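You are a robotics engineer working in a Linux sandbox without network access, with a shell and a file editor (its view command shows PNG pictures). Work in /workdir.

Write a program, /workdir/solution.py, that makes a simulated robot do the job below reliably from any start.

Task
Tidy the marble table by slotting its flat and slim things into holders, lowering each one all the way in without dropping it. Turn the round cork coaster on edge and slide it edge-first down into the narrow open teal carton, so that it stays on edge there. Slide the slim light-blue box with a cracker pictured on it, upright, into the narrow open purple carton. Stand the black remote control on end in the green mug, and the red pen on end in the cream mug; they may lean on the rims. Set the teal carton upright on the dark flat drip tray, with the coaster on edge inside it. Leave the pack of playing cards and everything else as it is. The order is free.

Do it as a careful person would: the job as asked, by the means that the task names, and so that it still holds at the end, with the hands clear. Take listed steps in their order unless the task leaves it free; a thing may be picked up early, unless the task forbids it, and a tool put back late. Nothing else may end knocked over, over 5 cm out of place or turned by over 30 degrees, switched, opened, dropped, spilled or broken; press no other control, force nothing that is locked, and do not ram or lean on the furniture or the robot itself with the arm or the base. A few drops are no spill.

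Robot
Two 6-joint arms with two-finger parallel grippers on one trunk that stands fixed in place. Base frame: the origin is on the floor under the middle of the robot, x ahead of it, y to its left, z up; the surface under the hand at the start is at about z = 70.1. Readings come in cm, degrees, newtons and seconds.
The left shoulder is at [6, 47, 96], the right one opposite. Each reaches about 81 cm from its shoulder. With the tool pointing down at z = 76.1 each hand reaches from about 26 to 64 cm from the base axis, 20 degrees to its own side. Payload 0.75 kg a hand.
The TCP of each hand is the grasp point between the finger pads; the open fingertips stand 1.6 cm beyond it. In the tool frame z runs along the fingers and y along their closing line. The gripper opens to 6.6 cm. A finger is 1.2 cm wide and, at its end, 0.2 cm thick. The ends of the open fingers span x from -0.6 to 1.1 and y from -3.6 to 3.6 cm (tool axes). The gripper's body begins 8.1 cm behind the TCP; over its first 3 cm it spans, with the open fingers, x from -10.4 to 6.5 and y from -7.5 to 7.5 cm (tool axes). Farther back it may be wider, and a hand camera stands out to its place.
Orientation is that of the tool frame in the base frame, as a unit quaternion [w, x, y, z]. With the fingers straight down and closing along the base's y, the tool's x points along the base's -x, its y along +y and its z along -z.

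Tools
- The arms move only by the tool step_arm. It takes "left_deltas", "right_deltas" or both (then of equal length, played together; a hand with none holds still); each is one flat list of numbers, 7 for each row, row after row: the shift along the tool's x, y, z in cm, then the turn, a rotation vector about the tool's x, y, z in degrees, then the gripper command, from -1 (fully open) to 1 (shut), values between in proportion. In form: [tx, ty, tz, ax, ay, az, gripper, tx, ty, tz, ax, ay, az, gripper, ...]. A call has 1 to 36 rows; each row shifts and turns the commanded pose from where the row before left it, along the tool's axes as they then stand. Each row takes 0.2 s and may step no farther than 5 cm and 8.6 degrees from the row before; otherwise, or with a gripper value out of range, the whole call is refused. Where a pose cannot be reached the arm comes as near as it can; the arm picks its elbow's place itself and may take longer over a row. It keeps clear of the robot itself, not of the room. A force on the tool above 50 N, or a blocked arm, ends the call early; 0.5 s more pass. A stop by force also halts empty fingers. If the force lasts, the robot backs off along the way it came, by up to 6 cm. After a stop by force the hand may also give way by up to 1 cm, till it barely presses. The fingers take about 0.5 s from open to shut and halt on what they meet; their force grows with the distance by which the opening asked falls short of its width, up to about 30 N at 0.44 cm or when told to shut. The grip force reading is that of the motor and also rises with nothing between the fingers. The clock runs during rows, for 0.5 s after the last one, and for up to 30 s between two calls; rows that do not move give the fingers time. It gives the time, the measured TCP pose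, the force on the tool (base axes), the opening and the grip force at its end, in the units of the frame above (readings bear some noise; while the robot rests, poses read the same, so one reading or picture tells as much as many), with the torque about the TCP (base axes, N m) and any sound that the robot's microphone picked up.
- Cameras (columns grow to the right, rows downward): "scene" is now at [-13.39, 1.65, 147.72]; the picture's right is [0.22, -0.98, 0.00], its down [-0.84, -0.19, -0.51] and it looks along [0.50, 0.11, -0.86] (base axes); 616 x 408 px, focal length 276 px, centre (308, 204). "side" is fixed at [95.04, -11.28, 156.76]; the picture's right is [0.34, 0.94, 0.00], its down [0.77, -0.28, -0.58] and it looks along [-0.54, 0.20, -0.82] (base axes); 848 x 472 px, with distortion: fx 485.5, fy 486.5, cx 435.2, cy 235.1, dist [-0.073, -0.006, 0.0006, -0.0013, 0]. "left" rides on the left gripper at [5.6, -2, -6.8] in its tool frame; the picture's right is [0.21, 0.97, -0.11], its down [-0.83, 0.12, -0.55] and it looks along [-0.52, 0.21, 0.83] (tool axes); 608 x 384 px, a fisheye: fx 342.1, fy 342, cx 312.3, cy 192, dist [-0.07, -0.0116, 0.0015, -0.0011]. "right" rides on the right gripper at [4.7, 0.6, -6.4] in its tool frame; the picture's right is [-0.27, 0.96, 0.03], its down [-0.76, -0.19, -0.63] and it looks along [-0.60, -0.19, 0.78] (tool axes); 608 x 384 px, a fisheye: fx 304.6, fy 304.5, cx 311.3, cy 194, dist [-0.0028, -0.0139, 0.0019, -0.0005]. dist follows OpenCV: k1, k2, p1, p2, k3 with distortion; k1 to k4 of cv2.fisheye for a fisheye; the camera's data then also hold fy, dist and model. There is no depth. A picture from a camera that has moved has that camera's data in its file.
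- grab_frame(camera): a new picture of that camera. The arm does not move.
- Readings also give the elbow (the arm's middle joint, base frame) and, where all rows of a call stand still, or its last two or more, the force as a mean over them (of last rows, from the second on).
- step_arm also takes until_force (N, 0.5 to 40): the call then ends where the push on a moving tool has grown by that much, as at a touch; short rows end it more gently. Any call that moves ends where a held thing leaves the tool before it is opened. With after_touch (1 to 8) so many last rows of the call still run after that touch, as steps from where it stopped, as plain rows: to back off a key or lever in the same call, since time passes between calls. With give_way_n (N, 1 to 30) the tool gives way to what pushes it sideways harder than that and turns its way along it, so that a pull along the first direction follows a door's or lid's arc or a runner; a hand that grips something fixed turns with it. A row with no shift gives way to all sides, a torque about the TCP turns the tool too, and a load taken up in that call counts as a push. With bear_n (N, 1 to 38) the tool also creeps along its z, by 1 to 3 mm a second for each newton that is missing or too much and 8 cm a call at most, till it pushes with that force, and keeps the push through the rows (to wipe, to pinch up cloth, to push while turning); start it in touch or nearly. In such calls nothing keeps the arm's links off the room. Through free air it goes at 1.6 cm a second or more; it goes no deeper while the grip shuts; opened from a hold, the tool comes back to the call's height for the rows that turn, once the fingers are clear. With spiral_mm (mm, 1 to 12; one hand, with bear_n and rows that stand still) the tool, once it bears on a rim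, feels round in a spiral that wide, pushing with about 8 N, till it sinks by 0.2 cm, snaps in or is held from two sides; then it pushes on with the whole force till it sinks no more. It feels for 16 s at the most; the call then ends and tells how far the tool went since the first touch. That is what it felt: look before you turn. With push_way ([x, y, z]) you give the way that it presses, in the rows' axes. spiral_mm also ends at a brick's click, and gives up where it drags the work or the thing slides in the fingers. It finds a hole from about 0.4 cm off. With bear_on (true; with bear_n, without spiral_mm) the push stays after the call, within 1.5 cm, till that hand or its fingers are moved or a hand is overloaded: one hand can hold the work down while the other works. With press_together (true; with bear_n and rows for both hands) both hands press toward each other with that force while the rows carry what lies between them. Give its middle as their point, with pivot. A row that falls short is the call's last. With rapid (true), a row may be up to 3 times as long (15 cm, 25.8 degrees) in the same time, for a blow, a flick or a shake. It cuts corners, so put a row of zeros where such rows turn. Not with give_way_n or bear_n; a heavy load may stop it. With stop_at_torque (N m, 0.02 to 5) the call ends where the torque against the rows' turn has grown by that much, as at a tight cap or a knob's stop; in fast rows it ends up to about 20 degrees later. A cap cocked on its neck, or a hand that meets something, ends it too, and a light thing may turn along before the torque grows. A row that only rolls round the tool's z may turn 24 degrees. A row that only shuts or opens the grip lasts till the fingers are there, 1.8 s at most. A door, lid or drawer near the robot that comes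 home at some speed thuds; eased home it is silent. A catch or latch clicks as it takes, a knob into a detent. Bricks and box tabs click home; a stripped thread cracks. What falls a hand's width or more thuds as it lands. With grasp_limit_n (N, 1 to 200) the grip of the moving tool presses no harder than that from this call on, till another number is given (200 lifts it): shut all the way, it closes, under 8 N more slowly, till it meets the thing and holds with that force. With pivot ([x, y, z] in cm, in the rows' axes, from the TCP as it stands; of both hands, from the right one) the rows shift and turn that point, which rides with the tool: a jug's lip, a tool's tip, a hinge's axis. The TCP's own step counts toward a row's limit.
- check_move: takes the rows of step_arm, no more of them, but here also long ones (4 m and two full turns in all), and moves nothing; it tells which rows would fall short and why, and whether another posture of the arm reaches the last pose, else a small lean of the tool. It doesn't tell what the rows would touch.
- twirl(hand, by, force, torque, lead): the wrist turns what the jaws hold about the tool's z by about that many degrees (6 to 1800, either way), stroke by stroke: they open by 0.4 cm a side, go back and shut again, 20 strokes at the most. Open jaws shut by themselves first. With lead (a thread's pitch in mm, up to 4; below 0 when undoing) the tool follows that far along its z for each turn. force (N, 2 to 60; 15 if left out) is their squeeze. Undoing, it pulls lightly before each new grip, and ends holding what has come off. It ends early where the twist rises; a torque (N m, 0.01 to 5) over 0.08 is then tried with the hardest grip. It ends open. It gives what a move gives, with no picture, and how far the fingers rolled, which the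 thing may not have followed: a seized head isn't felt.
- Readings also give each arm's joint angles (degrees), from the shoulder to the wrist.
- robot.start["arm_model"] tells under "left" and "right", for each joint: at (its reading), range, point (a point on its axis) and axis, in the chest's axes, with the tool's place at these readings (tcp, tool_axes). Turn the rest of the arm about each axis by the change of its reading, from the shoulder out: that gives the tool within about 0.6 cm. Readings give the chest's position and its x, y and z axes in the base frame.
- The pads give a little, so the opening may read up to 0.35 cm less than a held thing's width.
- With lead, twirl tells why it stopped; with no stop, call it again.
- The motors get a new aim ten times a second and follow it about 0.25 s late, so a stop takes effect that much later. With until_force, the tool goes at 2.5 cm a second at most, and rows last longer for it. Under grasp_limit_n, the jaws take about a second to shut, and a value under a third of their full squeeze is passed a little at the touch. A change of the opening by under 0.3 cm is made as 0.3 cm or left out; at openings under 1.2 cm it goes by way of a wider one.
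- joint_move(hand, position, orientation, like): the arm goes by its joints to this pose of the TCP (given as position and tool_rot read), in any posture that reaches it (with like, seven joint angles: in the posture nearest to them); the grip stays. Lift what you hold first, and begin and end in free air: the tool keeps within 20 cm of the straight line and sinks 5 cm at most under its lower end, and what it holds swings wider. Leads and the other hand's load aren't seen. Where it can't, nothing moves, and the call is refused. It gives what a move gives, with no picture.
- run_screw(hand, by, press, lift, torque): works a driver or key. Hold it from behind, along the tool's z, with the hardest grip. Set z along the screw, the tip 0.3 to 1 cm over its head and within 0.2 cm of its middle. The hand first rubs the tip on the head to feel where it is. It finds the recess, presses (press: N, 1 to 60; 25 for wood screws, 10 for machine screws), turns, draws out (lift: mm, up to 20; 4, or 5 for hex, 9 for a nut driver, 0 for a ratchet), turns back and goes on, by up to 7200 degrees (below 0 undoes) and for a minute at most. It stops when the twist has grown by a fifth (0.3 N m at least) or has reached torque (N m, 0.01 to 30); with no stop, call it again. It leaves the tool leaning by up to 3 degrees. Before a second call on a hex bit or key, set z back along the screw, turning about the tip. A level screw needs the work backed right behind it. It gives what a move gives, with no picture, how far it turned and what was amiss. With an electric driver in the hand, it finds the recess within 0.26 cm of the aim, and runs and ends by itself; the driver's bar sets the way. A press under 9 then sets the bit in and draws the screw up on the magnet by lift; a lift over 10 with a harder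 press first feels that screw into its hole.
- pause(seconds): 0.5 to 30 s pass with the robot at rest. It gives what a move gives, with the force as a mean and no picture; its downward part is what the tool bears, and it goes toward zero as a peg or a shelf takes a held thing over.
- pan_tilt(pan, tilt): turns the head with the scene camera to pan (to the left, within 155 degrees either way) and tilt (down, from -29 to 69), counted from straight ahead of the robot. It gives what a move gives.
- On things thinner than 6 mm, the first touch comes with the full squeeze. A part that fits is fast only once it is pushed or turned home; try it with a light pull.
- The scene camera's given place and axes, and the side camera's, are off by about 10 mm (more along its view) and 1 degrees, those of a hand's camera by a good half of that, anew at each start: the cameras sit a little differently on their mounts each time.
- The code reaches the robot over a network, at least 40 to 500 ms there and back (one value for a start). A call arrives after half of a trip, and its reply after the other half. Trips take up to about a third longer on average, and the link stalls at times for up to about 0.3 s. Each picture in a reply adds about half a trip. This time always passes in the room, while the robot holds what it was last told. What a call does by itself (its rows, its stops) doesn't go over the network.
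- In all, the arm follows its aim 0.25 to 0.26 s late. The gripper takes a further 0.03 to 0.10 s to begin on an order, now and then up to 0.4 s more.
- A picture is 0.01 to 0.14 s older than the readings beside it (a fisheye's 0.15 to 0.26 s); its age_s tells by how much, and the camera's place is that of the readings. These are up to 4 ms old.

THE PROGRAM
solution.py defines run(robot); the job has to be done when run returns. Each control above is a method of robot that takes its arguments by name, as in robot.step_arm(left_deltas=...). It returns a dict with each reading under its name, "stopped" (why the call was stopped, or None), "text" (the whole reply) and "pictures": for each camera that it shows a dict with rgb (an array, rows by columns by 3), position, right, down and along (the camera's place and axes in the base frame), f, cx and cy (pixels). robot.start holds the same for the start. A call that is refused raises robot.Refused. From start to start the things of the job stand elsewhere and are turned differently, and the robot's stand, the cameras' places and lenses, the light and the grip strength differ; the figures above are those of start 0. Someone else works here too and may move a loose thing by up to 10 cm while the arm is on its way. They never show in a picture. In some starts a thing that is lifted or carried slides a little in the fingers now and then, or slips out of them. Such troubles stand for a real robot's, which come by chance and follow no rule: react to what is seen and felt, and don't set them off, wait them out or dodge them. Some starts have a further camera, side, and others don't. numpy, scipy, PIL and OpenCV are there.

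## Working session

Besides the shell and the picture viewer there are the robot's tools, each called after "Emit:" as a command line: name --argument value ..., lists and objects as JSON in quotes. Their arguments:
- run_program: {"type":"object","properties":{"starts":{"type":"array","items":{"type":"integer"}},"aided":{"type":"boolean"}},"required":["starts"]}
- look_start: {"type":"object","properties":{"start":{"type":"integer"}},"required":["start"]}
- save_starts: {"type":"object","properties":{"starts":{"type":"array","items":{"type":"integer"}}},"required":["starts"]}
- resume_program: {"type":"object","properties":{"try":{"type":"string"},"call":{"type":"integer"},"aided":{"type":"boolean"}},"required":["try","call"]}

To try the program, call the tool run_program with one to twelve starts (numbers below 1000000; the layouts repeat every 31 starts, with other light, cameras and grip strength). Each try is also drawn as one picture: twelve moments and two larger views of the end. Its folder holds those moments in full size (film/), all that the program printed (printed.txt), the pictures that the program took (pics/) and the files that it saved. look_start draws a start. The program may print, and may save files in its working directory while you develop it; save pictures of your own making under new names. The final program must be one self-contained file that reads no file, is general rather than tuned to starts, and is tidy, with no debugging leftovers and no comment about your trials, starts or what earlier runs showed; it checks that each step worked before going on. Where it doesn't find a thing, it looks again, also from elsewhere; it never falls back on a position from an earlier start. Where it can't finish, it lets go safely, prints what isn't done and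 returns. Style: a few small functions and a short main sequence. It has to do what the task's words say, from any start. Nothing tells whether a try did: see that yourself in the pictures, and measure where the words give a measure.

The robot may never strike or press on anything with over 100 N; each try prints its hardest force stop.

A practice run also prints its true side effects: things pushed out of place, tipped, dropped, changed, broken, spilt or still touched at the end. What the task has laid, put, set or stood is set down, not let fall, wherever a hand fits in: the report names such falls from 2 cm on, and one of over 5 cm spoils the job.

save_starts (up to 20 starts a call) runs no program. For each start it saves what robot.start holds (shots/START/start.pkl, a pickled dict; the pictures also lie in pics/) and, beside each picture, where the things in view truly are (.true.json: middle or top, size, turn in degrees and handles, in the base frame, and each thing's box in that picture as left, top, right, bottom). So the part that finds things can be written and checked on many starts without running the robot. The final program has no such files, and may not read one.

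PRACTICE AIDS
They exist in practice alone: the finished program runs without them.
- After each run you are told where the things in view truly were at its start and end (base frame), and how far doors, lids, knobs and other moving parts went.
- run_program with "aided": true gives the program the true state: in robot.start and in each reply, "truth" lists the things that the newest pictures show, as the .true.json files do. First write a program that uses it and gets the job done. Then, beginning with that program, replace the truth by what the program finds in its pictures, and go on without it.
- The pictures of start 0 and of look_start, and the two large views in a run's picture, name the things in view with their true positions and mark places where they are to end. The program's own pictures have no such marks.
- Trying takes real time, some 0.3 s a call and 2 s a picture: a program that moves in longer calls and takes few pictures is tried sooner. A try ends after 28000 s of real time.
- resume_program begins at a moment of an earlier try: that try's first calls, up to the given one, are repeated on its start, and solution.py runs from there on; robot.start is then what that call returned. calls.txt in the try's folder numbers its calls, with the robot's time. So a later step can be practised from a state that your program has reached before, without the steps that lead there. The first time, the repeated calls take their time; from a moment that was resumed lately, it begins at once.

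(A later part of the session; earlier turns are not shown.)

```bash
cd /workdir && sed -n 961,1440p solution.py
```

```text
        """Poses in the parent's frame from which to begin a search."""
        shape = SHAPES[name]
        eye = inv(self.parent(name)) @ self.camera(view)
        coloured = view.colours[::2, ::2, shape.main_colour] > 0.5
        rays, seeds = view.rays[coloured] @ eye[:3, :3].T, []
        for rest in RESTS.get(name, [np.eye(4)]):
            middle = place(rest, shape.middle)[0]
            reach = (eye[Z, 3] - middle[Z]) / np.maximum(-rays[:, Z], 1e-3)
            spots = eye[:2, 3] + reach[:, None] * rays[:, :2]
            near = ((reach < cover[coloured] + 2) & (rays[:, Z] < -0.35) & (spots[:, X] > 15)
                    & (spots[:, X] < 76) & (np.abs(spots[:, Y]) < 90))
            if self.is_near_by(name, view):
                near &= norm(spots - self.middle(name)[:2], axis=1) < 16
            pitch = np.clip(shape.size[:2].min() / 2.5, 0.6, 4)
            spots = np.unique(np.rint(spots[near] / pitch), axis=0) * pitch - middle[:2]
            spots = spots[::1 + len(spots) * len(shape.headings) // 5400]
            moves = [(x, y, angle) for x, y in spots for angle in shape.headings]
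            seeds += list(slid(rest, shape.middle, np.array(moves))) if moves else []
        return np.reshape(seeds, (-1, 4, 4))


# ---------------------------------------------------------------- room to move

ARMS_APART = 21.0


def lattice(xs, ys, zs, pitch):
    """Points that fill a box."""
    return block(*(np.linspace(a, b, int(np.ceil(abs(b - a) / pitch)) + 1)
                   for a, b in (xs, ys, zs)))


def hand_points(opening):
    """Points on the fingers, their rail, the wrist, the motor and the camera, in tool axes."""
    sections = [(1.6, -0.3, 0.8, 0.2), (-0.7, -1.3, 1.4, 1.2), (-3, -2.3, 2.0, 2.1),
                (-5, -2.6, 2.7, 2.6)]
    fingers = [block([x0, x1], [-opening / 2 - thickness, opening / 2 + thickness], [z])
               for z, x0, x1, thickness in sections]
    return np.vstack([*fingers, lattice([-1.9, 1.9], [-7.5, 7.5], [-8.1, -10.5], 3.8),
                      lattice([-3.2, 3.2], [-3.2, 3.2], [-8.1, -22.5], 7.2),
                      lattice([-11, -6], [-2.3, 2.3], [-9.0, -13.6], 5),
                      block([6.4], [-2.3, 2.3], [-6.6, -9.5])])


def squeeze(room, least, ample):
    """A cost that is 0 with ample room, rises to 1 at the least room and is endless below."""
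    return np.where(room < least, np.inf, np.clip((ample - room) / (ample - least), 0, 1)**2)


def strain(q):
    """The cost of postures: near joint limits, or with the camera bracket near the forearm."""
    q = np.nan_to_num(q)
    bracket = np.maximum(104 - q[..., 4], 140 - np.abs(q[..., 5]))
    return squeeze(np.minimum(joint_room(q), bracket), 0, 12) + squeeze(q[..., 4], 8, 30)


def overhang(points, margin=1.8):
    """How far points must go forward before they can rise past the robot's platform."""
    below = points[points[:, Z] < PLATFORM.corners[:, Z].max()]
    level = below * [1, 1, 0] + PLATFORM.middle * [0, 0, 1]
    return np.max(margin - below[PLATFORM.gap(level) < margin, X] + PLATFORM_EDGE, initial=0)


def skeleton(side, q):
    """Points along the forearm and the hand."""
    elbow, wrist, tool = (link[..., :3, 3] for link in links(side, q))
    return np.concatenate([np.linspace(elbow, wrist, 5, axis=-2),
                           np.linspace(wrist, tool, 4, axis=-2)], -2)


class Room:
    """How far each place is from what is known to be solid, and from what may be so."""

    def __init__(self, world, *without):
        self.world, self.floor = world, np.array([0, 0, world.table()])
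        nodes = CELLS + self.floor
        solid = PLATFORM.gap(nodes)
        for name in set(world.known) - set(world.held) - world.lost - set(without):
            near = np.abs(nodes - world.middle(name)).max(-1) < SHAPES[name].size.max() / 2 + 6
            gap = SHAPES[name].gap(place(inv(world.body(name)), nodes[near]))
            solid[near] = np.minimum(solid[near], gap)
        overhung = np.minimum.accumulate(solid[..., ::-1], axis=-1)[..., ::-1]
        self.solid = np.minimum(overhung, CELLS[..., Z] + 0.4)
        taken = gaussian_filter(world.clutter.astype(np.float32), 0.9) > 0.38
        taken |= (CELLS[..., X] > 83) & (CELLS[..., Z] < 28)
        self.doubtful = distance_transform_edt(~taken) - distance_transform_edt(taken)

    def gap(self, field, points):
        index = np.moveaxis(points - self.floor - CELLS[0, 0, 0], -1, 0)
        return map_coordinates(field, index, order=1, mode="nearest")

    def in_sight(self, points, eyes):
        """For each eye and point, whether nothing stands between them."""
        rays, field = unit(eyes[:, None] - points), np.minimum(self.solid, self.doubtful)
        return np.all([self.gap(field, points + far * rays) > 0 for far in range(4, 17, 3)], axis=0)

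    def clearance(self, side, q):
        """The clearance of the hand and of what it holds, in each of the postures q."""
        world = self.world
        points = [hand_points(world.reply[f"{side}_width"])]
        points += [place(inv(world.tool(side)) @ body, shape.edges[0][::4])
                   for shape, body in world.load(side)]
        points = place(world.tool(side, q=q), np.vstack(points))
        other = skeleton(OTHER[side], read_joints(world.reply, OTHER[side]))
        apart = norm(skeleton(side, q)[..., None, :] - other, axis=-1).min((-1, -2)) - ARMS_APART
        return np.minimum(self.gap(np.minimum(self.solid, self.doubtful), points).min(-1), apart)

    def crowding(self, points, allowance=0.0):
        """The cost of having each set of points where it is."""
        solid, doubtful = ((self.gap(field, points) + allowance).min(-1)
                           for field in (self.solid, self.doubtful))
        return 2 * squeeze(solid, 0.7, 2.3) + np.maximum(2 - doubtful, 0)**2

    def cost(self, side, tools, opening, back, rise):
        """The cost of tool poses that are left by backing off or by rising."""
        tools = np.array([tools, tools @ shift(z=-back), shift(z=rise) @ tools])
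        q = self.world.joints(side, tools)
        cost = np.where(np.ptp(q, axis=0).max(-1) < 70, strain(q).max(0), np.inf)
        points, able = hand_points(opening), np.flatnonzero(np.isfinite(cost))
        fingertips = 0.42 * np.maximum(points[:, Z] + 3.5, 0)
        for some in np.array_split(able, len(able) // 2000 + 1):
            placed = place(tools.reshape(3, -1, 4, 4)[:2 if back else 1, some], points)
            as_read = place(tool_pose(side, q[0].reshape(-1, 6)[some]), points)
            cost.flat[some] += self.crowding(placed, fingertips).max(0)
            cost.flat[some] += 6 * np.maximum(0.8 - PLATFORM.gap(as_read).min(-1), 0)
        return cost


# ---------------------------------------------------------------- moving an arm

OPEN, FINGER_STEP, NO_LIMIT = 6.6, 0.3, 200
RANDOM = np.random.default_rng(0)
MIRROR = {"left": np.ones(6), "right": np.array([-1, 1, 1, -1, 1, -1])}
PARKED = np.array([50, -14, 100, 0, 90, 0])
LOOKING_DOWN = np.array([0, 10, 80, 0, 90, 0])


def facing(side, point):
    """A raised posture with the hand over the table, turned toward a point."""
    x, y = (point - SHOULDER[side])[:2]
    return LOOKING_DOWN + [np.degrees(np.arctan2(y, x)), 0, 0, 0, 0, 0]


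class Setback(Exception):
    """A step did not work out."""


class BadHold(Setback):
    """A setback that calls for putting the thing down and taking it anew."""


class DeadEnd(Setback):
    """A setback that trying again at once would not mend."""


class Arm:
    """Takes an arm to wanted joint readings, allowing for the friction and sag of its joints."""

    def __init__(self, world, side):
        self.world, self.side, self.opening = world, side, OPEN
        self.way_out, self.taken_from = [], None
        self.extra_lag, self.forward = np.zeros((2, 6)), np.ones(6, bool)
        self.take_bearings()

    def take_bearings(self):
        """Command the pose that the arm has, so that the rows to come start from a known one."""
        robot, reply, side = self.world.robot, self.world.reply, self.side
        self.aim, self.wanted = read_pose(reply, side), self.joints()
        with suppress(robot.Refused):
            self.world.reply = robot.joint_move(
                hand=side, position=list(reply[f"{side}_position"]),
                orientation=list(reply[f"{side}_tool_rot"]),
                like=list(reply[f"{side}_joint angles"]))

    def joints(self):
        return read_joints(self.world.reply, self.side)

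    def width(self):
        return self.world.reply[f"{self.side}_width"]

    def grip_force(self):
        """The force of the grip; for a weak one, the mean of several readings."""
        forces = [self.world.reply[f"{self.side}_grip_force"]]
        while len(forces) < 4 and forces[0] < 3:
            with suppress(Setback):
                self.send([np.zeros(6)])
            forces.append(self.world.reply[f"{self.side}_grip_force"])
        return np.mean(forces)

    def grips(self, width):
        """Whether the fingers press on something that is not much thinner than this."""
        return self.width() > 0.5 * width and self.grip_force() > 0.65

    def lag(self, q):
        """By how much each joint will read more than it is told, going the way it last went."""
        load = np.sin(np.radians(q[1] + 11.3)) + 0.65 * np.sin(np.radians(q[1] + q[2]))
        usual = np.array([[0.15, 0.3 + 1.2 * load, 0.55, 0.25, 0.25, 0.25],
                          [-0.15, -0.55, -0.35, -0.25, -0.25, -0.25]])
        return np.choose(self.forward, usual + self.extra_lag)

    def rows_to(self, pose):
        """Rows of step_arm that take the commanded pose to this one."""
        step, rows = step_between(self.aim, pose), []
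        count, start = int(max(norm(step[:3]) / 4.8, norm(step[3:]) / 8.3)) + 1, self.aim
        for part in np.arange(1, count + 1) / count:
            before, self.aim = self.aim, start @ nudge(part * step)
            rows.append(step_between(before, self.aim))
        return rows

    def send(self, rows, **options):
        robot, grip = self.world.robot, np.clip(1 - 2 * self.opening / OPEN, -1, 1)
        for first in range(0, len(rows), 36):
            deltas = [float(number) for row in rows[first:first + 36] for number in (*row, grip)]
            try:
                reply = robot.step_arm(**{f"{self.side}_deltas": deltas}, **options)
                self.world.reply = reply
                trouble = "out of reach" if "out of reach" in reply["text"] else reply["stopped"]
            except robot.Refused as refusal:
                trouble = f"refused, {refusal}"
            if trouble:
                self.take_bearings()
                raise Setback(f"the {self.side} arm stopped: {trouble}")

    def follow(self, path, free=True, **options):
        """Go through these postures; where the arm ends up free, learn from how far it is off."""
        rows = []
        for q in path:
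            self.forward = np.where(np.abs(q - self.wanted) > 0.03, q > self.wanted, self.forward)
            self.wanted = q
            rows += self.rows_to(tool_pose(self.side, q - self.lag(q)))
        self.send(rows + [np.zeros(6)], **options)
        miss = self.joints() - self.wanted
        if free:
            self.extra_lag[self.forward.astype(int), range(6)] += miss
            self.extra_lag = np.clip(self.extra_lag, -2, 2)

    def settle(self, tolerance=0.15):
        """Correct the joints that came to rest off the mark."""
        wanted = self.wanted
        for _ in range(3):
            self.wanted = q = self.joints()
            miss = step_between(tool_pose(self.side, q), tool_pose(self.side, wanted))
            if norm(miss[:3]) + 0.05 * norm(miss[3:]) < tolerance:
                break
            off = np.abs(wanted - q) > [0.08, 0.08, 0.1, 0.2, 0.2, 0.4]
            self.follow([np.where(off, wanted, q)])
        self.wanted = self.joints()

    def slide(self, *poses, pace=1.2, **options):
        """Take the tool in straight lines through these true poses, by pace cm a row."""
        start, path = self.world.tool(self.side, q=self.wanted), []
        for pose in poses:
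            step = step_between(start, pose)
            count = int(max(norm(step[:3]), norm(step[3:]) / 2.5) / pace) + 1
            path += [start @ nudge(part * step) for part in np.arange(1, count + 1) / count]
            start = pose
        path = self.world.joints(self.side, np.array(path))
        if joint_room(path).min() < -4:
            raise Setback(f"the {self.side} arm cannot reach there")
        self.follow(path, **options)

    def travel(self, goal):
        """Go to a posture by the joints, raised on the way as far as is needed to clear all."""
        if joint_room(goal) < -4:
            raise Setback(f"the {self.side} arm cannot reach there")
        start, room = self.wanted, Room(self.world)
        routes = []
        for rise in (0, 3, 6, 10, 15, 20, 30, 40):
            up = np.array([0, -rise, 0, 0, 0, 0])
            stops = np.array([start, start + up, goal + up, goal])
            stops[1:3] = np.maximum(stops[1:3], JOINT_MIN)
            path = np.vstack([np.linspace(a, b, int(norm((b - a) / [3, 3, 4, 6, 6, 7])) + 2)[1:]
                              for a, b in zip(stops, stops[1:]) if np.any(a != b)] or [goal])
            gaps = room.clearance(self.side, np.vstack([start, path]))
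            tools = tool_pose(self.side, np.vstack([start, path]))[:, :3, 3]
            needed = np.minimum(gaps[0] - 0.3 + 0.15 * norm(tools - tools[0], axis=1),
                                gaps[-1] - 0.3 + 0.15 * norm(tools - tools[-1], axis=1))
            routes.append((np.max(np.minimum(needed, 3.5) - gaps), path))
            if routes[-1][0] <= 0:
                break
        self.follow(min(routes, key=lambda route: route[0])[1])

    def view_quality(self, lenses, points):
        """How well each point would show from each pose of the hand's camera."""
        world, side, view = self.world, self.side, self.world.views[self.side]
        row, column, inside = view.pixels(place(inv(lenses), points))
        own = grey_erosion(world.cover(view, world.hand_parts(side) + world.load(side)), 5)
        sight = lenses[:, None, :3, 3] - points
        return (inside * np.isinf(own[row // 2, column // 2])
                * ramp(unit(sight)[..., Z], 0.55, 9, 0.4)
                * np.minimum(1, 36 / norm(sight, axis=-1))**2)

    def aim_at(self, points, near, freedom, weigh=lambda eyes: 1):
        """Go to the posture, within some degrees of freedom from near, in which the camera has the
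        best view of the points; gives how well each of them is in view.

        weigh tells what each point counts for from each place of the camera."""
        world, side = self.world, self.side
        offsets = RANDOM.normal(size=(3000, 6)) * np.linspace(0, 1, 3000)[:, None]**0.5
        q = near + freedom * offsets * [0.8, 0.5, 0.6, 0.8, 0.8, 2]
        lenses = world.tool(side, q=q) @ world.lens(side)
        quality, room = self.view_quality(lenses, points), Room(world).clearance(side, q)
        worth = (quality * weigh(lenses[:, :3, 3])).sum(1)
        cost = (strain(q) + squeeze(room, np.clip(room[0] - 0.1, 0.5, 2.5), 5)
                + norm(offsets, axis=1) / 4)
        cost[lenses[:, Z, 3] < min(lenses[0, Z, 3] - 1, world.table() + 28)] = np.inf
        best = np.argmin(cost - 8 * worth / worth[np.isfinite(cost)].max(initial=1e-6))
        if np.isfinite(cost[best]):
            self.travel(q[best])
        return quality[best]

    def watch(self, points):
        """Aim at points round the other hand from the side of its fingers, past its arm."""
        world, other = self.world, OTHER[self.side]

        def weigh(eyes):
            sights = unit(eyes - points[:, None])
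            hits = [[shape.hit(place(inv(pose), point)[0], rays @ pose[:3, :3])
                     for point, rays in zip(points, sights)]
                    for shape, pose in world.arm_parts(other)]
            return (np.isinf(hits).all(0) * (0.3 + np.abs(sights @ world.tool(other)[:3, Y]))).T

        self.aim_at(points, facing(self.side, points.mean(0)), 36, weigh)

    def withdraw(self):
        """Leave a tight place by the poses that were noted for it."""
        poses, self.way_out = self.way_out, []
        poses = [pose for pose in poses if joint_room(self.world.joints(self.side, pose)) > -3]
        if poses:
            self.slide(*poses, pace=0.8)

    def park(self):
        if norm(self.wanted - PARKED * MIRROR[self.side]) > 5:
            self.travel(PARKED * MIRROR[self.side])

    def grip(self, opening):
        self.opening = opening
        self.send([np.zeros(6)] * 2)

    def pinch(self, width, force):
        """Close the fingers to just under the width of a fragile thing, until they press this hard.
        A limit on the grip would be passed at the touch, so they come in by their least steps."""
        def close_to(opening):
            self.opening = opening
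            with suppress(Setback):
                self.follow([posture], free=False, grasp_limit_n=NO_LIMIT)

        posture, narrow = self.wanted, width - 0.15
        for _ in range(6):
            close_to(narrow + 2 * FINGER_STEP)
            for _ in range(2):
                close_to(self.width() - 0.8 * FINGER_STEP)
            if self.grip_force() > force:
                break
            narrow = self.width() - 0.1

    def unwedge(self):
        """If the opening fingers have met something, ease them off it."""
        self.grip(self.opening)
        if self.width() < self.opening - 0.25:
            self.grip(max(self.width() - 0.8, 0.5 * self.width()))


# ---------------------------------------------------------------- choosing grasps and goals

# For each thing: the opening to take it with, the grip force (N), the width that the shut
# fingers read, and how far it is lowered into its holder.
Job = namedtuple("Job", "opening force width depth")
JOBS = {
    "teal carton": Job(3.6, 10, 0.25, 2.5),
    "coaster": Job(4.0, 25, 0.5, 7.2),
    "cracker box": Job(OPEN, 1.4, 3.87, 7.2),
    "remote": Job(OPEN, 30, 4.5, 8.8),
    "pen": Job(3.6, 20, 0.9, 8.8),
}
Plan = namedtuple("Plan", "cost side approach hold goal")
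Push = namedtuple("Push", "cost side approach end outcome")
FROM_ABOVE = turn(Y, 180) @ shift(-0.27, 0, -1.6)
CARTON_FLOOR, MUG_FLOOR, TRAY_FLOOR = 0.3, 0.7, 0.3
LIFT, BACK_OFF, PUSH = 13.0, 4.0, 4.5
RELAY_COST, PUSH_COST = 2.5, 2.0


def choices(*options):
    """Every combination of the options, as one array for each of them."""
    return np.array(list(product(*options)), float).T


def upright_grasps(x, y, z, pitches):
    """Holds with the fingertips at these places and the pads along the thing's length."""
    x, y, pitch, flip = choices(x, y, pitches, [0, 180])
    tips = shift(x, y, z + 0.5 * np.abs(np.sin(np.radians(pitch))))
    return tips, turn(Y, pitch) @ turn(Z, flip) @ FROM_ABOVE, x, pitch


def rim_grasps(world):
    """Holds on the coaster's faces, where it overhangs the carton that it lies on."""
    carton = inv(world.pose("coaster")) @ world.pose("purple carton")
    side, heading, flip = choices([0, 180], range(-60, 61, 15), [0, 180])
    walls = carton @ turn(Z, side) @ shift(y=3.1 * world.size("purple carton"))
    tips = walls @ shift(inv(walls)[:, X, 3], 0.5 * np.abs(np.sin(np.radians(heading))))
    tips[:, Z, 3] = SHAPES["coaster"].middle[Z]
    bite = 4.8 * world.size("coaster") - norm(tips[:, :2, 3], axis=1)
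    return (tips @ turn(Z, heading), turn(X, -90) @ turn(Z, flip) @ FROM_ABOVE,
            2 * squeeze(bite, 0.7, 1.9))


def grasps(world, name):
    """Tool poses in the thing's axes: the holds, for each hold the slightly askew poses from which
    the closing fingers pull the thing into it, and the costs of those."""
    size, askew, extra = world.size(name), np.eye(4)[None], np.zeros(1)
    if name == "coaster":
        tips, hands, cost = rim_grasps(world)
        askew, extra = turn(X, [17, 23, 30, 37]), np.array([0, 0.1, 0.4, 1.2])
    elif name == "teal carton":
        tips, hands, x, pitch = upright_grasps([-2, 0, 2], [-2.8 * size, 2.8 * size],
                                               CARTON_HEIGHT * size - 2.4, range(-45, 46, 15))
        slant = np.radians(pitch)
        to_end_wall = 6.2 - np.abs(x + 2.2 * np.tan(slant)) - 1.5 / np.cos(slant)
        cost = squeeze(to_end_wall, 0.8, 2) + 0.1 * np.abs(x) + (pitch / 80)**2
    elif name == "cracker box":
        tips, hands, x, pitch = upright_grasps([0], [0], 12.5 * size - 3, range(-60, 61, 15))
        cost = (pitch / 80)**2
    elif name == "pen":
        tips, hands, x, pitch = upright_grasps([-4.6, -3.3, 3.3, 4.6], [0], -0.15,
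                                               range(-48, 49, 12))
        cost = (pitch / 120)**2 + (x / 8)**2
        askew, extra = askew_poses(name, [0, -20, 20], [0, -9, 9, -17, 17])
    else:
        tips, hands, x, pitch = upright_grasps([-4.5, -2.5, 2.5, 4.5], [0], 0.1, range(-48, 49, 12))
        cost = (pitch / 120)**2 + (x / 6)**2
        askew, extra = askew_poses(name, [0], [0, -6, 6, -11, 11])
    holds, palm = tips @ hands, hand_points(0)
    palm = place(holds, palm[palm[:, Z] < -5.5]) / size
    cost = cost + squeeze(SHAPES[name].gap(palm).min(-1), 0.3, 1.2)
    return holds, tips[:, None] @ askew @ hands[:, None], cost[:, None] + extra


def askew_poses(name, yaws, rolls):
    """Turns of the open hand that leave its lower fingertip at the same height, and their costs."""
    yaw, roll = choices(yaws, rolls)
    raised = shift(z=JOBS[name].opening / 2 * np.abs(np.sin(np.radians(roll))))
    cost = np.abs(yaw) / 40 + 1.4 * (roll / max(rolls))**2
    return raised @ turn(Z, yaw) @ turn(X, roll), cost


def seats(world, name):
    """Poses in its holder's axes in which a thing is all the way in, and their costs.
    The coaster is propped against a wall, so that it cannot topple."""
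    size, shape = world.size(name), SHAPES[name]
    centred = shift(*-size * shape.middle)
    if name == "teal carton":
        x, y, yaw = choices(np.arange(-3, 3.1, 1.5), np.arange(-3, 3.1, 1.5), range(0, 360, 12))
        poses = shift(x, y, TRAY_FLOOR) @ turn(Z, yaw)
        to_rim = ([11.3, 6.9] - np.abs(place(poses, size * shape.corners)[..., :2])).min((1, 2))
        return poses[to_rim > 0.3], 1.5 * squeeze(to_rim[to_rim > 0.3], 0.3, 2.5)
    if name == "cracker box":
        x, yaw = choices([-1.7, 0, 1.7], [0, 180])
        return shift(x, 0, CARTON_FLOOR) @ turn(Z, yaw), 0.2 * np.abs(x)
    if name == "coaster":
        wall, face, spin = choices([-1, 1], [-90, 90], range(0, 360, 10))
        propped = shift(0, wall, CARTON_FLOOR) @ turn(X, -8.5 * wall) @ shift(z=4.8 * size)
        poses = propped @ turn(X, face) @ turn(Z, spin) @ centred
        return poses, np.zeros(len(poses))
    most, length = (20, 14.2) if name == "pen" else (10, 17.5)
    yaw, lean, end = choices(range(0, 360, 15), np.linspace(-most, most, 5), [-1, 1])
    foot = turn(Z, yaw) @ shift(-4.4 * np.tan(np.radians(lean)), 0, MUG_FLOOR)
    standing = turn(Y, lean + 90 * end) @ shift(-end * length / 2, 0, -shape.middle[Z])
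    return foot @ standing, 0.8 * (lean / most)**2


def taking_cost(room, name, side, tools):
    back = BACK_OFF if name == "coaster" else 0
    return room.cost(side, tools, JOBS[name].opening, back, LIFT)


def setting_cost(room, name, side, tools):
    """The fingers stay above the holder's rim, and the hand's camera is best on top."""
    rim = place(room.world.body(HOLDER[name]), SHAPES[HOLDER[name]].corners)[:, Z].max()
    sunk = squeeze((tools @ shift(z=1.6))[..., Z, 3] - rim, -1.0, 0.8)
```

```bash
cd /workdir && sed -n 1441,1926p solution.py
```

```text
    blind = np.clip(-tools[..., Z, X], 0, 0.4)
    return sunk + blind + room.cost(side, tools, JOBS[name].opening, BACK_OFF, JOBS[name].depth + 5)


def ways_to_take(world, room, name, side):
    """For each hold: the hold, the best pose to close the fingers in, and its cost, which is
    higher where the hand is turned as in a grasp that has missed."""
    holds, approaches, cost = grasps(world, name)
    cost = cost + taking_cost(room, name, side, world.pose(name) @ approaches)
    for missed in world.missed[name]:
        cost += norm((approaches - missed)[..., :3, :3], axis=(-1, -2)) < 0.4
    return holds, approaches[range(len(holds)), cost.argmin(1)], cost.min(1)


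def goals_for(world, room, name):
    """Where a thing may end; the carton goes where the coaster can still be slotted into it."""
    poses, cost = seats(world, name)
    poses = world.pose(HOLDER[name]) @ poses
    lying_about = set(world.known) - set(world.inside)
    if name == "teal carton" and {"coaster", "purple carton"} <= lying_about:
        onward = []
        for side in SHOULDER:
            holds, _, taking = ways_to_take(world, Room(world, "coaster"), "coaster", side)
            tools = poses[:, None] @ seats(world, "coaster")[0] @ holds[taking.argmin()]
            onward.append(min(taking.min(), 6) + setting_cost(room, "coaster", side, tools).min(1))
        cost = cost + np.minimum(np.min(onward, axis=0), 12)
    return poses, cost


def lying_cost(world, room, name, poses):
    """The cost of having a thing on the table in these poses, near to or on top of others."""
    outline = place(poses, SHAPES[name].points[::8] * [1.15, 1, 0] + [0, 0, 2])
    gaps = [SHAPES[other].gap(place(inv(world.body(other)), outline - [0, 0, 1.5])).min(-1)
            for other in world.known if other != name]
    return room.crowding(outline) + squeeze(np.min(gaps, axis=0), 0.5, 3)


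def free_spots(world, room, name):
    """The freest poses for a thing on the part of the table that the other things stand round."""
    middles = np.array([world.middle(other)[:2] for other in world.known])
    x, y, yaw = choices(range(26, 58, 4), range(-60, 61, 4), range(0, 360, 20))
    among = Delaunay(middles).find_simplex(np.c_[x, y]) >= 0
    poses = (shift(x, y, world.table()) @ turn(Z, yaw))[among]
    cost = lying_cost(world, room, name, poses)
    return poses[cost <= cost.min() + 0.1]


def cheapest(ways, goals, setting):
    plans = []
    for side, (holds, approaches, taking) in ways.items():
        total = taking + setting[side]
        goal, hold = np.unravel_index(total.argmin(), total.shape)
        plans.append(Plan(total.min(), side, approaches[hold], holds[hold], goals[goal]))
    return min(plans, key=lambda plan: plan.cost)


def relay_plan(world, room, name, ways, setting):
    """Set a thing down where either hand can take it better."""
    spots, holds = free_spots(world, room, name), ways["left"][0]
    taking = {side: taking_cost(room, name, side, spots[:, None] @ holds) for side in ways}
    onward = np.min([taking[side] + setting[side].min(0) for side in ways], axis=(0, 2))
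    cost = RELAY_COST + 1.5 * onward + lying_cost(world, room, name, spots)
    return cheapest(ways, spots, {side: taking[side] + cost[:, None] for side in ways})


def pushes(shape):
    """Places to push at on a slab's sides and corners, as poses whose y is the way of the push,
    and the moves of the slab that come of them."""
    (length, width, _), gyration = shape.size, 0.26 * shape.size[X]
    places = np.r_[shift(length * np.array([-0.34, -0.2, 0, 0.2, 0.34]), -width / 2),
                   shift(length * np.array([-0.47, 0.47]), -0.43 * width) @ turn(Z, [-32, 32])]
    places = np.r_[places, turn(Z, 180) @ places]
    lever = -inv(places)[:, X, 3] / gyration
    moved = (PUSH - 1) / (1 + lever**2)
    x, y = moved * places[:, :2, Y].T
    return places, shift(x, y) @ turn(Z, np.degrees(moved * lever / gyration))


def push_plan(world, room, name, setting):
    """Push a flat thing sideways with the shut fingers, to where there is room to grasp it."""
    places, moves = pushes(SHAPES[name])
    outcomes, (_, approaches, cost) = world.pose(name) @ moves, grasps(world, name)
    onward = np.min([taking_cost(room, name, side, outcomes[:, None, None] @ approaches)
                     + cost + setting[side].min(0)[:, None] for side in SHOULDER], axis=(0, 2, 3))
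    behind, heading, tilt, spin = choices([0.9, 1.7], range(0, 360, 30), [15, 25, 35, 45],
                                          range(0, 360, 20))
    hands = shift(0, -behind, 0.7) @ turn(Z, heading) @ turn(Y, tilt) @ turn(Z, spin) @ FROM_ABOVE
    starts, ends = places[:, None] @ hands, places[:, None] @ shift(y=PUSH) @ hands
    fingers = np.vstack([finger.edges[0][::3] for finger in FINGERS.values()])
    fingertips = fingers[fingers[:, Z] > -1]
    gaps = np.array([SHAPES[name].gap(place(tools, fingertips)).min(-1) for tools in starts])
    cost = ((PUSH_COST + onward.clip(max=30) + lying_cost(world, room, name, outcomes))[:, None]
            + (tilt / 45)**2 + 6 * squeeze(gaps, -0.3, 0.5))
    plans = []
    for side in SHOULDER:
        total = cost + np.max([room.cost(side, world.pose(name) @ tools, 0, 0, LIFT)
                               for tools in (starts, ends)], axis=0)
        best = np.unravel_index(total.argmin(), total.shape)
        plans.append(Push(total.min(), side, starts[best], ends[best], outcomes[best[0]]))
    return min(plans, key=lambda plan: plan.cost)


def make_plan(world, name):
    """The best next move for a thing: a push, a plan that sets it down on the table at a goal,
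    or a plan without a goal, which takes it straight to its holder."""
    room = Room(world, name)
    ways = {side: ways_to_take(world, room, name, side) for side in SHOULDER}
    holds, (goals, cost) = ways["left"][0], goals_for(world, room, name)
    setting = {side: cost[:, None] + setting_cost(room, name, side, goals[:, None] @ holds)
               for side in SHOULDER}
    plans = [cheapest(ways, goals, setting)._replace(goal=None)]
    if plans[0].cost > RELAY_COST + 1 and name in ("cracker box", "remote", "pen"):
        plans.append(relay_plan(world, room, name, ways, setting))
    if plans[0].cost > PUSH_COST + 1 and name == "remote":
        plans.append(push_plan(world, room, name, setting))
    return min(plans, key=lambda plan: plan.cost)


# ---------------------------------------------------------------- the job

HOVER = 4.5
ROUNDS, ATTEMPTS = 2, 8


def take_turn(arms, side):
    """The arm on this side, with the other one out of its way."""
    for arm in arms.values():
        if arm.side != side:
            arm.park()
    return arms[side]


def survey(world, arms, margin):
    """Look over the table with each hand's camera, to a margin beyond the things known so far."""
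    ys = [world.middle(name)[Y] for name in world.known] or [-40, 40]
    points = lattice([22, 68], [min(ys) - margin, max(ys) + margin], [world.table()] * 2, 5)
    weights = np.ones(len(points))
    for side in arms:
        arm = take_turn(arms, side)
        for _ in range(5):
            closeness = weights / (1 + (norm(points - SHOULDER[side], axis=1) / 60)**6)
            near = facing(side, closeness @ points / closeness.sum())
            weights *= 1 - 0.6 * arm.aim_at(points, near, 30, lambda eyes: weights)
            world.look(side)
    arm.park()
    world.look("scene")


def first_look(world):
    world.reply = world.robot.pan_tilt(pan=world.reply["head pan, tilt"][0], tilt=52)
    for camera in ("scene", *SHOULDER):
        world.look(camera)


def find(world, arms, name):
    """Look farther and farther afield for a thing whose place is not known."""
    if world.missing(name):
        world.look("scene")
    for margin in (10, 25, 40):
        if world.missing(name):
            survey(world, arms, margin)
            world.vain_searches[name] += 1
    del world.vain_searches[name]
    if world.missing(name):
        raise DeadEnd(f"the {name} is nowhere to be seen")


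def points_round(world, names, count):
    """Points that take in these things with a margin."""
    points = np.vstack([place(world.body(name), SHAPES[name].points) for name in names])
    return (points + 0.3 * (points - points.mean(0)))[::len(points) // count]


def inspect(world, arm, name, tool):
    """Look at a thing from near a tool pose, then from elsewhere, until it is seen."""
    whole = world.inside.get(name, name)
    points, room = points_round(world, [whole], 40), Room(world, whole, name)
    near, above = world.joints(arm.side, tool), facing(arm.side, world.middle(name))
    near = near if joint_room(near) > 0 else above
    for posture, freedom in ((near, 10), (near, 25), (above, 25)):
        arm.aim_at(points, posture, freedom, lambda eyes: 0.2 + room.in_sight(points, eyes))
        if name in world.look(arm.side):
            return
        world.look("scene")
    world.lose(name, world.pose(name))
    world.vain_searches[name] += 1
    raise Setback(f"the {name} is not where it was")


def confirm(world, arm, name, target):
    """Look that a thing has stayed where it was; gives whether it was seen, and how far the tool
    is from target()."""
    before = target()
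    seen = world.look(arm.side)
    if world.held:
        seen |= world.look(OTHER[arm.side])
    if not seen >= {name, *world.held}:
        seen |= world.look("scene")
    change = step_between(before, target())
    miss = step_between(world.tool(arm.side), target())
    if name in world.lost or norm(change[:3]) > 2 or norm(change[3:]) > 10:
        raise Setback(f"the {name} or the load has shifted")
    return name in seen, norm(miss[:3]) + 0.05 * norm(miss[3:])


def home_in(world, arm, name, target):
    """Take the tool to target(), which is reckoned anew after each look at the named thing.
    The first time that it does not show from there, it is looked for from elsewhere."""
    arm.slide(target())
    for _ in range(3):
        arm.settle()
        seen, miss = confirm(world, arm, name, target)
        if not seen and name not in world.doubted:
            world.doubted.add(name)
            raise Setback(f"the {name} does not show where it should")
        arm.slide(target())
        if miss < 0.7:
            break
    world.doubted.discard(name)
    arm.settle()


def raised(tool, opening, height):
    """A pose this much higher, and far enough out for the hand to pass the platform."""
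    return shift(overhang(place(tool, hand_points(opening))), 0, height) @ tool


def reach_for(world, arm, name, approach, opening):
    """Bring the fingers down to a thing, to the pose approach in its axes."""
    def target():
        return world.pose(name) @ approach

    def hover():
        if name == "coaster":
            return target() @ shift(z=-BACK_OFF)
        return raised(target(), opening, HOVER)

    planned, arm.opening = target(), opening
    inspect(world, arm, name, raised(planned, opening, LIFT))
    change = step_between(planned, target())
    if norm(change[:3]) > 1 or norm(change[3:]) > 8:
        raise Setback(f"the {name} has been moved")
    above = raised(target(), opening, LIFT)
    arm.travel(world.joints(arm.side, above))
    arm.way_out = [hover(), shift(z=4) @ hover(), above]
    arm.slide(arm.way_out[1])
    confirm(world, arm, name, hover)
    home_in(world, arm, name, hover)
    arm.slide(target(), pace=0.6, free=False)
    if confirm(world, arm, name, target)[1] > 1.3:
        world.missed[name].append(approach)
        raise Setback(f"the fingers did not get to the {name}")


def check_grip(world, arm, name):
    """Make sure that a thing is still between the fingers."""
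    if name in world.held and not arm.grips(JOBS[name].width):
        resting = arm.taken_from[0]
        world.lose(name, shift(*(world.pose(name) - resting)[:2, 3]) @ resting)
    if name not in world.held:
        raise Setback(f"the {name} slipped out of the fingers")


def pick(world, arm, name, plan):
    """Grasp a thing and lift it. The coaster is raised as the fingers level it, and a hand that
    leans sideways sinks as its lower finger closes."""
    job = JOBS[name]
    reach_for(world, arm, name, plan.approach, job.opening)
    tool = world.tool(arm.side, q=arm.wanted)
    upright = abs(tool[Z, Y])
    rise = (5.8 * np.tan(np.arccos(upright)) if name == "coaster"
            else -upright * (job.opening - job.width) / 2)
    if name == "cracker box":
        arm.pinch(job.width * world.size(name), job.force)
    else:
        arm.opening = 0.0
        with suppress(Setback):
            arm.slide(shift(z=rise) @ tool, pace=0.5, free=False, grasp_limit_n=job.force)
        arm.grip(0.0)
    if not arm.grips(job.width) or arm.width() > 1.1 * job.width + 0.7:
        arm.slide(tool, pace=0.5, free=False)
        arm.grip(job.opening)
        world.missed[name].append(plan.approach)
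        raise Setback(f"the fingers missed the {name}")
    x, _, z = (inv(world.tool(arm.side)) @ world.pose(name) @ plan.hold)[:3, 3]
    short = np.eye(4) if name == "coaster" else shift(x, 0, z)
    arm.taken_from = world.pose(name), tool, rise
    world.put(name, world.tool(arm.side) @ short @ inv(plan.hold), IN_GRIP, arm.side)
    world.look(arm.side)
    lift(world, arm, name)


def lift(world, arm, name):
    """Raise a thing that has just been grasped, and see that it has come along."""
    _, tool, rise = arm.taken_from
    out = overhang(np.r_[place(world.body(name), SHAPES[name].corners),
                         place(tool, hand_points(JOBS[name].width))])
    arm.way_out = [shift(out, 0, height) @ tool for height in (rise + 1, LIFT)]
    arm.withdraw()
    check_grip(world, arm, name)
    world.look(arm.side)


def push(world, arm, name, plan):
    """Slide a thing over the table with the shut fingers, and look where it has got to."""
    reach_for(world, arm, name, plan.approach, 0.0)
    end = world.pose(name) @ plan.end
    arm.way_out = [raised(end, 0.0, LIFT)]
    arm.slide(end, pace=0.4, free=False)
    world.put(name, plan.outcome, UNPLACED)
    arm.withdraw()
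    inspect(world, arm, name, world.tool(arm.side))


def present_hold(world, name):
    return inv(world.pose(name)) @ world.tool(world.held[name])


def let_go(world, arm, name, pose, holder=None, sink=0.0):
    """Open the fingers round a thing, sinking meanwhile, so that it comes to rest in this pose;
    then take the hand clear and see that the thing stays."""
    check_grip(world, arm, name)
    tool = shift(z=-sink) @ world.tool(arm.side, q=arm.wanted)
    world.put(name, pose, IN_HOLDER, holder)
    back = tool @ shift(z=-BACK_OFF)
    arm.way_out = [back, shift(z=min(JOBS[name].depth, 6)) @ back]
    arm.opening = JOBS[name].opening if sink else min(arm.width() + 2.4, OPEN)
    arm.slide(tool, pace=0.5, free=False)
    arm.unwedge()
    arm.withdraw()
    if name not in world.look(OTHER[arm.side]) and name not in world.look("scene"):
        inspect(world, arm, name, shift(z=LIFT) @ tool)


def set_down(world, arm, name, pose, tool, sink=0.0):
    """Leave a held thing in a pose outside the holders; tool is the pose of the opened hand.
    The fingertips stay just off the table, so that they can open freely."""
    fingertips = place(tool, hand_points(JOBS[name].opening))[:, Z].min()
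    tool = shift(z=max(world.table() + 0.5 - fingertips, 0)) @ tool
    arm.travel(world.joints(arm.side, shift(z=LIFT) @ tool))
    arm.way_out = [shift(z=LIFT) @ tool]
    arm.slide(shift(z=sink + 2.5) @ tool)
    arm.settle()
    with suppress(Setback):
        arm.slide(shift(z=sink) @ tool, pace=0.4, free=False)
    let_go(world, arm, name, pose, sink=sink)


def put_back(world, arms):
    """Return whatever is held to where it was taken from; its grasp counts as a missed one."""
    for name, side in 3 * list(world.held.items()):
        if name in world.held:
            pose, tool, sink = arms[side].taken_from
            world.missed[name].append(inv(pose) @ tool)
            with suppress(Setback):
                set_down(world, take_turn(arms, side), name, pose, tool, sink)


def best_seat(world, name):
    """The pose in its holder's axes in which the held thing is best set."""
    room = Room(world, name)
    goals, cost = goals_for(world, room, name)
    cost += setting_cost(room, name, world.held[name], goals @ present_hold(world, name))
    if np.isinf(cost.min()):
        raise BadHold(f"the {name} cannot be put in as it is held")
    return inv(world.pose(HOLDER[name])) @ goals[cost.argmin()]


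def slot_in(world, arms, name):
    """Lower a held thing all the way into its holder, with the other hand watching, and let go."""
    arm = take_turn(arms, world.held[name])
    holder, depth = HOLDER[name], JOBS[name].depth

    def seated(height=0.0):
        return shift(z=height) @ world.pose(holder) @ seat @ present_hold(world, name)

    seat = best_seat(world, name)
    inspect(world, arm, holder, seated(depth + 5))
    seat = best_seat(world, name)
    arm.travel(world.joints(arm.side, seated(depth + 5)))
    arm.way_out = [seated(depth + 5)]
    check_grip(world, arm, name)
    arms[OTHER[arm.side]].watch(points_round(world, [name, holder], 24))
    confirm(world, arm, holder, seated)
    if norm(step_between(arm.way_out[0], seated(depth + 5)) / [2, 2, 2, 8, 8, 8]) > 1:
        raise Setback(f"the {name} or the {holder} has shifted")
    home_in(world, arm, holder, lambda: seated(depth + 1.5))
    arm.way_out = [seated(depth + 1.5), seated(depth + 5)]
    for height in sorted({max(depth - 1.7, 1.2), 1.2}, reverse=True):
        arm.slide(seated(height), pace=0.6, free=False)
        confirm(world, arm, holder, seated)
        sinking = world.tool(arm.side)[Z, 3] - seated()[Z, 3]
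        if sinking > height + 1.3:
            raise BadHold(f"the {name} caught on the {holder}")
    arm.slide(shift(z=-sinking) @ world.tool(arm.side), pace=0.3, free=False)
    let_go(world, arm, name, world.pose(name), None if holder == "tray" else holder)


def is_covered(world, holder):
    """Whether the coaster may still be lying on top of this holder."""
    if holder != "purple carton":
        return False
    return "coaster" not in world.known or norm(world.middle("coaster") - world.middle(holder)) < 8


def advance(world, arms, name):
    """Make one move that brings a thing into its holder, or to where that can be done."""
    if set(world.held) - {name}:
        raise DeadEnd("a hand is not free")
    for needed in [name, HOLDER[name]] + ["purple carton"] * (name == "coaster"):
        find(world, arms, needed)
    if is_covered(world, HOLDER[name]):
        raise DeadEnd(f"the coaster still covers the {HOLDER[name]}")
    if name not in world.held:
        plan = make_plan(world, name)
        if np.isinf(plan.cost):
            raise DeadEnd(f"there is no room to take the {name}")
        arm = take_turn(arms, plan.side)
        if isinstance(plan, Push):
            return push(world, arm, name, plan)
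        pick(world, arm, name, plan)
        if plan.goal is not None:
            return set_down(world, arm, name, plan.goal, plan.goal @ present_hold(world, name))
    return slot_in(world, arms, name)


def is_done(world, name):
    """Whether a thing was last seen within the tray's rim, or with its foot deep in its holder."""
    holder = HOLDER[name]
    if world.missing(name) or holder not in world.known or name in world.held:
        return False
    corners = place(inv(world.pose(holder)) @ world.body(name), SHAPES[name].corners)
    if holder == "tray":
        return (np.abs(corners[:, :2]) < [11.8, 7.8]).all()
    x, y, z = corners[corners[:, Z].argmin()]
    return z < 5.5 and SHAPES[holder].gap(np.array([x, y, 4])) < (name in world.inside)


def back_away(world, arms):
    """Take the hands out of tight places, and see what they still hold."""
    for arm in arms.values():
        with suppress(Setback):
            arm.withdraw()
    for name, side in list(world.held.items()):
        with suppress(Setback):
            check_grip(world, arms[side], name)


def stow(world, arms, name):
    """Bring a thing into its holder, beginning afresh after each setback; the hands end empty."""
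    for _ in range(ATTEMPTS):
        if is_done(world, name):
            break
        try:
            advance(world, arms, name)
        except Setback as setback:
            print(f"Setback: {setback}.")
            back_away(world, arms)
            if isinstance(setback, BadHold):
                put_back(world, arms)
            if isinstance(setback, DeadEnd):
                break
    put_back(world, arms)


def finish(world, arms):
    """Take the hands clear and tell what is left undone."""
    for arm in arms.values():
        with suppress(Setback):
            arm.park()
    world.look("scene")
    for name in JOBS:
        if not is_done(world, name):
            print(f"Not done: putting the {name} in its place, the {HOLDER[name]}.")


def run(robot):
    world = World(robot)
    arms = {side: Arm(world, side) for side in SHOULDER}
    first_look(world)
    with suppress(Setback):
        survey(world, arms, 15)
    for _ in range(ROUNDS):
        for name in JOBS:
            stow(world, arms, name)
    finish(world, arms)
```

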